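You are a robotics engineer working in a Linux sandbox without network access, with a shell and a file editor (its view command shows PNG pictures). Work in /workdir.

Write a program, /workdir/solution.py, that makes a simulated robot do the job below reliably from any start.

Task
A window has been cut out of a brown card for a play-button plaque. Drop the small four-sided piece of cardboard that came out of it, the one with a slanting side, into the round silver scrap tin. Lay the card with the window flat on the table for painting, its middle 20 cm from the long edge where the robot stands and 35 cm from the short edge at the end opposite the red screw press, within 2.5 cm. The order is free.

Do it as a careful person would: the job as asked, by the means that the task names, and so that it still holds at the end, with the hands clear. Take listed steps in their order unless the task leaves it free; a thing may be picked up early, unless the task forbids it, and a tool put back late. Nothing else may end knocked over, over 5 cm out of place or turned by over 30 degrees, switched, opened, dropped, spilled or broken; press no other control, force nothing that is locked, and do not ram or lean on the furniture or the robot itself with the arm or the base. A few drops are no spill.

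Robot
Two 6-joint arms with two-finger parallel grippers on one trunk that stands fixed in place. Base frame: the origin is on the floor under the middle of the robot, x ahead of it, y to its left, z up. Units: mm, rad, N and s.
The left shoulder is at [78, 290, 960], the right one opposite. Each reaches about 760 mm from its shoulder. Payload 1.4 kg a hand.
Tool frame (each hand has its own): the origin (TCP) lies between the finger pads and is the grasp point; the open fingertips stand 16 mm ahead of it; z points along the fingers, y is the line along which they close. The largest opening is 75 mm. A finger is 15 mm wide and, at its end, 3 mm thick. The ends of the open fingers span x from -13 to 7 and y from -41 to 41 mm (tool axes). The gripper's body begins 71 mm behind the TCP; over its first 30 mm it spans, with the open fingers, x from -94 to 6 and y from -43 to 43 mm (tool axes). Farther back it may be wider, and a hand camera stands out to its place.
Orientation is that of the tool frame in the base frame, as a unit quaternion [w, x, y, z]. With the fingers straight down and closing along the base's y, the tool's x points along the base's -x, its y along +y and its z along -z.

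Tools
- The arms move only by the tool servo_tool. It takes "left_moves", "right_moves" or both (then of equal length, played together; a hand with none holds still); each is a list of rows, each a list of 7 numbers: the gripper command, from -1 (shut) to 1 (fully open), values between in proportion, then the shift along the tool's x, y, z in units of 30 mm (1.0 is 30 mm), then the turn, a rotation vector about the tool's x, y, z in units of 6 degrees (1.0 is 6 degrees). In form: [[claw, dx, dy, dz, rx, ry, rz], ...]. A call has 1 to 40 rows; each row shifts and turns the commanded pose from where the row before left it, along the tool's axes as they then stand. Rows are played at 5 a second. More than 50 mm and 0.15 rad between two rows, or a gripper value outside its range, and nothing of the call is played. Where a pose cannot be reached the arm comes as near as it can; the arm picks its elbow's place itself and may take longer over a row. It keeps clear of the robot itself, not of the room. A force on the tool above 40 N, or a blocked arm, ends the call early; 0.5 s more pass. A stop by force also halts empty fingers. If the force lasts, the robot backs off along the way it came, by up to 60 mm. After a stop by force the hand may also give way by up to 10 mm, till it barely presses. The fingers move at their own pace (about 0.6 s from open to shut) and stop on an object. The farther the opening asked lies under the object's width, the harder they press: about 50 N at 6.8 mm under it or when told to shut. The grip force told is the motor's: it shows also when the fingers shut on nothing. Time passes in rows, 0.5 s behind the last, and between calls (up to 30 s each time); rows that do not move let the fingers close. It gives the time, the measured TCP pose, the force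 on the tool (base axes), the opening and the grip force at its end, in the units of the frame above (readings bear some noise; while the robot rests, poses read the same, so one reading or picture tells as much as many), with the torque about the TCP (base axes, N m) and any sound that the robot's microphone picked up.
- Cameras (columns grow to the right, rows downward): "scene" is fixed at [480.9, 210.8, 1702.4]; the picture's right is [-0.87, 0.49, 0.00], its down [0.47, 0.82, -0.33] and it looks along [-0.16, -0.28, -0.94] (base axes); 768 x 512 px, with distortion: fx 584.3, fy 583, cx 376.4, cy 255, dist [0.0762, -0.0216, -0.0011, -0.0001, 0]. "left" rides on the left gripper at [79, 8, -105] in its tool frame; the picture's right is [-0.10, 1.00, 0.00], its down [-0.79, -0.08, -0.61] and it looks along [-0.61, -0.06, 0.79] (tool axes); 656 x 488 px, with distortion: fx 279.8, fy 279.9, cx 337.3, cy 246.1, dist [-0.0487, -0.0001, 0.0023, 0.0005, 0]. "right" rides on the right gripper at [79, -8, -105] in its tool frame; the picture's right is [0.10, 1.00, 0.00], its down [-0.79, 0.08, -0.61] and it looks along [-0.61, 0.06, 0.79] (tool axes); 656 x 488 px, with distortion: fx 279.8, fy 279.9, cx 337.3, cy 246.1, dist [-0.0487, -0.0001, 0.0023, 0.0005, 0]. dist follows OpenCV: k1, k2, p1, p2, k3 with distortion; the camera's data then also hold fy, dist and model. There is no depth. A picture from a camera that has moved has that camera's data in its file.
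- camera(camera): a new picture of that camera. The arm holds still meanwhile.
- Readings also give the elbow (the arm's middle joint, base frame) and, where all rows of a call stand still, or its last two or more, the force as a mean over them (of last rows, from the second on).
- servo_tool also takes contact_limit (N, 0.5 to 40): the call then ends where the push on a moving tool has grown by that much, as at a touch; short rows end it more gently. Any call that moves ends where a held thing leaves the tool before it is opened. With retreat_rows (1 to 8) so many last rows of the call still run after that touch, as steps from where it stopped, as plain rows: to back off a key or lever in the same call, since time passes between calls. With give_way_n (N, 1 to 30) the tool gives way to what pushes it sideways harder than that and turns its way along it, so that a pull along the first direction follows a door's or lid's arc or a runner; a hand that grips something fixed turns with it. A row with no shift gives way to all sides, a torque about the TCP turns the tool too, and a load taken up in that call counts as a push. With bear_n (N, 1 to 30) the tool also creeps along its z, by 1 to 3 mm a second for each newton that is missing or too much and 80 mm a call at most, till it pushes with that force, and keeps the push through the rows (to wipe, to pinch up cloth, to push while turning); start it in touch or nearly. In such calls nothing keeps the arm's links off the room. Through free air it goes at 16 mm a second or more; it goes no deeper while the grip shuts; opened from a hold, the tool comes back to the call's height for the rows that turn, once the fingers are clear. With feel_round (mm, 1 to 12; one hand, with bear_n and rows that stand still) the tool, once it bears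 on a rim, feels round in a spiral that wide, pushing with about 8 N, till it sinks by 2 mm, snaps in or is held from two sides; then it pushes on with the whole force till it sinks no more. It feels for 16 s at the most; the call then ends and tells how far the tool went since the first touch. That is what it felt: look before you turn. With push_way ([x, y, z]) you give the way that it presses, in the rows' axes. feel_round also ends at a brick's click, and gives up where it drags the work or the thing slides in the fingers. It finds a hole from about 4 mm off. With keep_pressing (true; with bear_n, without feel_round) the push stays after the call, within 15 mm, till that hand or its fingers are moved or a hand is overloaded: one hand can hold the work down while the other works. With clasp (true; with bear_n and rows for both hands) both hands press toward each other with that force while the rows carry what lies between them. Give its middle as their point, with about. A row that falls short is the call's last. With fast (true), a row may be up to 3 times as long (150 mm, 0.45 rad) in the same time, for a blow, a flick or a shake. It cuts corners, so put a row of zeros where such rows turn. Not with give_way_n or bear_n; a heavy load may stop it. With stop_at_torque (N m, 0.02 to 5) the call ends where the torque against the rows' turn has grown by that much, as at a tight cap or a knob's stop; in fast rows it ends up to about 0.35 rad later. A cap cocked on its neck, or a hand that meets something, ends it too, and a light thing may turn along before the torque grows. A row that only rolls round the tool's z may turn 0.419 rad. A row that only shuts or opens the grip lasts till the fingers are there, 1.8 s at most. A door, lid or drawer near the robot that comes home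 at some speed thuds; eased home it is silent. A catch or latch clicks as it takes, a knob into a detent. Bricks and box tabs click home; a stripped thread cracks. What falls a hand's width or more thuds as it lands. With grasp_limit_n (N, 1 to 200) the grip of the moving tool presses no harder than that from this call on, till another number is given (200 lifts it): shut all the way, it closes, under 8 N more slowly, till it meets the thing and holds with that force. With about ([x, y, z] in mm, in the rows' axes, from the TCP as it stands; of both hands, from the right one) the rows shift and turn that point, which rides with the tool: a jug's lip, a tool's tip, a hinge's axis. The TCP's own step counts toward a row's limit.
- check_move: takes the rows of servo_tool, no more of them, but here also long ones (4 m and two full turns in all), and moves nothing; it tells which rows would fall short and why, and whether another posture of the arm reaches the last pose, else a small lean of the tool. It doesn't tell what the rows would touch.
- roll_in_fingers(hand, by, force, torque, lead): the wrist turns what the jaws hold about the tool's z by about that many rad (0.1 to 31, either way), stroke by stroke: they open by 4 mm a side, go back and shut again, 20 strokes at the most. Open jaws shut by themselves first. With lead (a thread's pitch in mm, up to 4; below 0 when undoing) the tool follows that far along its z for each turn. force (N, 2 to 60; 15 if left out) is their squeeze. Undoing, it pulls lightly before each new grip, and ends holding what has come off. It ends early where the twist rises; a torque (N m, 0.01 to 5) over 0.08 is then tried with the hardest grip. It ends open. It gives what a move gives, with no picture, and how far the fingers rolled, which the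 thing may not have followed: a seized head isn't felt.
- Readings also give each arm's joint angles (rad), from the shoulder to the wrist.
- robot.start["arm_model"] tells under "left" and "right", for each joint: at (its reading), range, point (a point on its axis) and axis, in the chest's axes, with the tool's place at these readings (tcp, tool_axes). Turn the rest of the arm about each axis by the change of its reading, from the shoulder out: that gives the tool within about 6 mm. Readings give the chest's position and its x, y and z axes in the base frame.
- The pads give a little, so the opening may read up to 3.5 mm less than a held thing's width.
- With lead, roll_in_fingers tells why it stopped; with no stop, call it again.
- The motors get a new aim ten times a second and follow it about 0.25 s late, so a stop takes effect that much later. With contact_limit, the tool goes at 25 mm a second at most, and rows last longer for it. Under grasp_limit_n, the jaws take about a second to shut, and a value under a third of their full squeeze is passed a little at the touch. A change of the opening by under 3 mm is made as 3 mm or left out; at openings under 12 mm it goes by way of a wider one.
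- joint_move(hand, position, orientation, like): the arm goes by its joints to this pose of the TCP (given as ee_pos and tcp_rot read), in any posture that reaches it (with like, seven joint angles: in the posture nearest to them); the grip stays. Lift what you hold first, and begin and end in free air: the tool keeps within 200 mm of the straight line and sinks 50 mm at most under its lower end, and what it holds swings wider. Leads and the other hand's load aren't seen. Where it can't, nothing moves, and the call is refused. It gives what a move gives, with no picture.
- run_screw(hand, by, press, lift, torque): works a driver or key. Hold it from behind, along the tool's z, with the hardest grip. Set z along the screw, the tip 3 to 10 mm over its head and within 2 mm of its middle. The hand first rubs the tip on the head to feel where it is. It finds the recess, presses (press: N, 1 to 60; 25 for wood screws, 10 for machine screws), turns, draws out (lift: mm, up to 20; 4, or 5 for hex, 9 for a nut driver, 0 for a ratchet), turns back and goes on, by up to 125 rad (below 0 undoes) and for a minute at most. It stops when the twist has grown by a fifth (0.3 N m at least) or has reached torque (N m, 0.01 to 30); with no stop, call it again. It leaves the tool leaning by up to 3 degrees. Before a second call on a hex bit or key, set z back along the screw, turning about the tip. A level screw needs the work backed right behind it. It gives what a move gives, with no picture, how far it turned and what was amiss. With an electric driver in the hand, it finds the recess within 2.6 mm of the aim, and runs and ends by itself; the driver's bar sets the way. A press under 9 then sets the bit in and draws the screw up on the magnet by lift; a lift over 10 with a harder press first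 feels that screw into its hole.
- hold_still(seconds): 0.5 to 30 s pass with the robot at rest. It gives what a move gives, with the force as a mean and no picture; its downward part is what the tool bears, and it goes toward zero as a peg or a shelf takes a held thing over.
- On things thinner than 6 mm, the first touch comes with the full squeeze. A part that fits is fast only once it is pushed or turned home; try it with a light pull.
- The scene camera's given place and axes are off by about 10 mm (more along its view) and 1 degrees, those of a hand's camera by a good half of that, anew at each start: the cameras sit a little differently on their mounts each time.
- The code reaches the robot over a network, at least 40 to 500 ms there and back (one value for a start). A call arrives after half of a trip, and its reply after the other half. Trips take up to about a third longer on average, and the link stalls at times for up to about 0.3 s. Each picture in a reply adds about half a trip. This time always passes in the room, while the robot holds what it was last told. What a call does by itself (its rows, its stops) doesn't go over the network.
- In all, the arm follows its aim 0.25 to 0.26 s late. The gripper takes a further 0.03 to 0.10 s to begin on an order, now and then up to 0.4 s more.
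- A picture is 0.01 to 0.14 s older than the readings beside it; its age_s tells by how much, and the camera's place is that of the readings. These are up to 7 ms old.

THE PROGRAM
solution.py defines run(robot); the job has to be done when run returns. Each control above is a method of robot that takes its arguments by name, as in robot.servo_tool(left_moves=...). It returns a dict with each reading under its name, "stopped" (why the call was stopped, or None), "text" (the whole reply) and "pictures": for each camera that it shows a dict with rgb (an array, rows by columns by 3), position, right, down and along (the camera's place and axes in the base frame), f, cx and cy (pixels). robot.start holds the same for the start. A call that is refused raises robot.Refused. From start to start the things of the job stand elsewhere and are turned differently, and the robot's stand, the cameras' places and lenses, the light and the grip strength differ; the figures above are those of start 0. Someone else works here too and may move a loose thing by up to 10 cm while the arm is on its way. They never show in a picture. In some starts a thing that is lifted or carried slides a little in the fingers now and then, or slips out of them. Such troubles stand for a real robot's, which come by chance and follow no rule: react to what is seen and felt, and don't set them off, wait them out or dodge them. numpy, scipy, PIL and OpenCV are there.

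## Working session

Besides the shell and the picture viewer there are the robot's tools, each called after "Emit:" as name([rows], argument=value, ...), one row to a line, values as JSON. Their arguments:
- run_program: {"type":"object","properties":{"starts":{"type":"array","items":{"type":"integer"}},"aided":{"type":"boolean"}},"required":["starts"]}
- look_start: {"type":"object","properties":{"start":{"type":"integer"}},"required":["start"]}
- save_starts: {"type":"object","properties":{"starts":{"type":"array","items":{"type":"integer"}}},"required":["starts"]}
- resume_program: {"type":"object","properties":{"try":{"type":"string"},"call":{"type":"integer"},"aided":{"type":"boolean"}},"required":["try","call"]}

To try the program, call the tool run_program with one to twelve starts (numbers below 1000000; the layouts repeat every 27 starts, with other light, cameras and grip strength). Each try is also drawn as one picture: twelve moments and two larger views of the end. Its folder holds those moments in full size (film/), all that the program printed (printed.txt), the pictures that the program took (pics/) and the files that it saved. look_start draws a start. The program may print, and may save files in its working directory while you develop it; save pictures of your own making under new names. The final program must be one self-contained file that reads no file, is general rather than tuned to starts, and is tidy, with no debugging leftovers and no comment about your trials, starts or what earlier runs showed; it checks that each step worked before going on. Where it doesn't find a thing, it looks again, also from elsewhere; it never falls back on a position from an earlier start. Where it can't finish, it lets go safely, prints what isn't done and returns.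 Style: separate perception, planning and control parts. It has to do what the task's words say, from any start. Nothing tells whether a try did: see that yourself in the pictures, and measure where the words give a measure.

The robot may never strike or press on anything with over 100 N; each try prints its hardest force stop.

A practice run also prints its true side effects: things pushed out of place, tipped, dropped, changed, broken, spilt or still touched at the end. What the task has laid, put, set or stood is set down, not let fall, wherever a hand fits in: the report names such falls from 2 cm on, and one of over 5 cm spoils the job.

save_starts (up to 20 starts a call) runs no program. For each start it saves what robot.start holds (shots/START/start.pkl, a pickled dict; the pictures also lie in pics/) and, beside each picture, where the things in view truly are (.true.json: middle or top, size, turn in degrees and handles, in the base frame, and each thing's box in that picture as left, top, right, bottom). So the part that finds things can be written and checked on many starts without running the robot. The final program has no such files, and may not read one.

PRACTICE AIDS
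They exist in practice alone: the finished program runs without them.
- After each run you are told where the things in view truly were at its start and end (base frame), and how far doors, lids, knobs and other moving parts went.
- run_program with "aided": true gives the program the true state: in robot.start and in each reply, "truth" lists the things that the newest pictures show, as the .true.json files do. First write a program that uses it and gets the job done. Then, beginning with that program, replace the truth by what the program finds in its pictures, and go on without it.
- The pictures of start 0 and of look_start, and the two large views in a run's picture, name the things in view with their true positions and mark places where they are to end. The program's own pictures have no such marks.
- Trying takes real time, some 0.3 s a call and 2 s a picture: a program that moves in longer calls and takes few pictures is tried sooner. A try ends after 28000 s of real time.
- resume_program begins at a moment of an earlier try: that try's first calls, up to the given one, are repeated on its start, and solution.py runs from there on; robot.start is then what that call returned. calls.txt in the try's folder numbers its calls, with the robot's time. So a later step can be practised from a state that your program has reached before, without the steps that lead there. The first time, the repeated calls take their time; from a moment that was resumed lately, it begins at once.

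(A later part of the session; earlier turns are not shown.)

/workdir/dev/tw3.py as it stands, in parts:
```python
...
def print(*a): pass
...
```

```bash
cd /workdir && grep -n "#" solution.py | grep -v "# ====\|# ----" | cut -c1-150; python3 - <<'E'
import re
s=open('/workdir/solution.py').read()
print('triple blank:',len(re.findall(r'\n\n\n\n',s)),'trailing ws:',len(re.findall(r' +\n',s)))
E
```

```text
16:# The things of the job and the hand
19:# Outlines about each thing's middle: outer ones run anticlockwise, the window clockwise.
33:TIP = np.array([0.0, 0.0, 16.0])              # between the fingertips, tool frame
34:TIP_CORNER = np.array([5.3, 39.5, 16.0])      # of an open finger, as its camera sees it
38:HOVER = 68.0                                  # fingertips over the table, clear of the tin
39:OVER_TIN = 50.0                               # above the dropping pose for the look at the tin
40:RELEASE = 8.0                                 # opening beyond a thing's width that lets it go
41:CARRY = 11.0                                  # the card over the table on its way
42:DRAW = 40.0                                   # how far a cut-out beside the tin is drawn from it
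50:# Geometry
182:# Perception
187:GOOD_FIT = 0.5                # pixels between an outline and its model, in the mean
188:NEAR = 230.0                  # from nearer, a pixel is finer than the models are true
515:    for blend in (np.median, np.max):       # either fades out what lies behind the fingers
631:    free = view.shows(curve) & np.pad(np.ones(len(wall) - 4, bool), 2)      # the ends have no normal
735:# Planning
738:ELBOW = 2                            # its place among the joints
739:EASY_BEND, LEAST_BEND = 0.65, 0.4    # of the elbow: a stretched arm reads and moves poorly
827:    across: float        # direction of the line along which the fingers close
829:    opening: float       # of the fingers as they come down
960:# Control
968:    outline: np.ndarray      # in the tool frame
969:    origin: Pose             # of the tool when it took hold
1109:# The job
1112:# Each: how far from the card the camera aims toward the short edge and toward the robot,
1113:# its distance, and the hand's least pitch.
1142:        self.places = {}            # where each thing was last seen, by any camera
1143:        self.flats = {}             # how each flat thing then lay
1144:        self.tin = None             # where a hand's camera, which is truer, last saw the tin
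1145:        self.long_edge = None       # as the scene camera sees it
1320:            if seen is None and (stage == "above" or grip.width > 0.0):     # fingers set on a flat hide it
1382:            arm.shift(1.4 * np.r_[shift, 0.0], 5.0)      # the soft arm falls short
1392:                    look = self.look_from_above()       # seen edge-on, it is as narrow as an offcut
1472:            drift = card.xy - surveyed.xy       # a small one is the survey's error, which the goal shares
1501:            except (Setback, self.robot.Refused, ValueError) as setback:      # the last: a fit that broke down
triple blank: 0 trailing ws: 0
```

```bash
cd /workdir && tail -22 runs/028_start77777/calls.txt | cut -c1-260; cat runs/02[678]_start*/printed.txt | sort | uniq -c; md5sum solution.py runs/028_start77777/solution.py
```

```text
46 56.7 s servo_tool
47 56.7 s camera
48 57.8 s servo_tool
49 59.6 s servo_tool
50 60.3 s servo_tool
51 60.4 s camera
52 62.1 s servo_tool
53 62.9 s servo_tool
54 62.9 s camera
55 66.3 s servo_tool
56 68.0 s servo_tool
57 69.3 s servo_tool
58 70.7 s servo_tool
59 71.8 s servo_tool
60 73.2 s servo_tool
61 74.5 s servo_tool
62 75.6 s servo_tool
63 77.0 s servo_tool
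64 78.7 s servo_tool
65 80.8 s servo_tool
66 80.9 s camera
67 84.3 s servo_tool
     36 Done: the cut-out is in the tin and the card lies at its place.
      2 Setback: the card did not stay where it was seen
      2 Setback: the card slipped out of the fingers
      1 Setback: the cut-out slipped out of the fingers
      1 Setback: the table was not felt under the card
1b010d8978de891cdb9ce953deca133d  solution.py
1b010d8978de891cdb9ce953deca133d  runs/028_start77777/solution.py
```

View /workdir/runs/028_start77777/film.png

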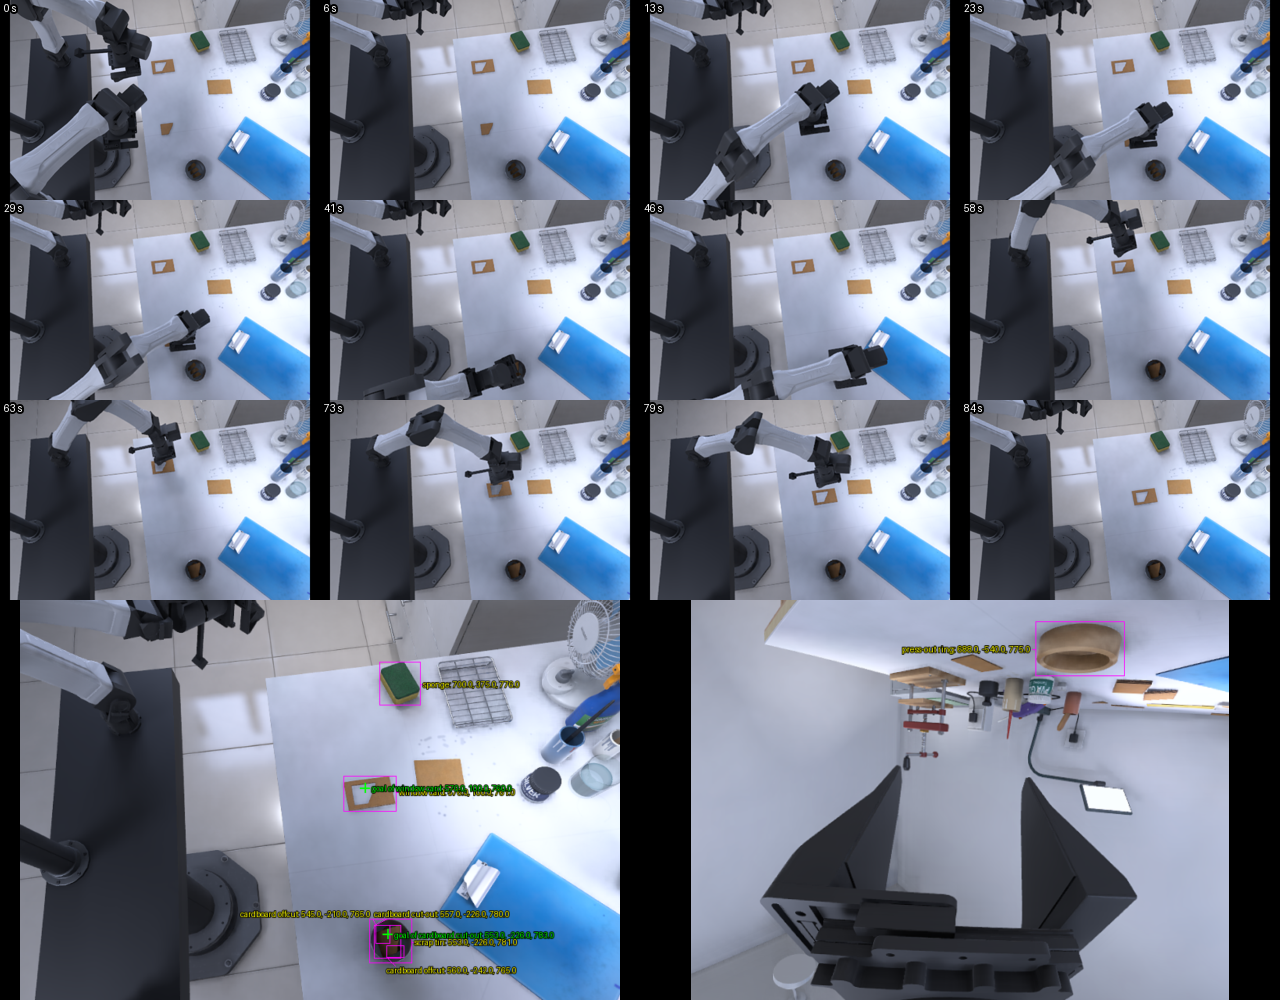

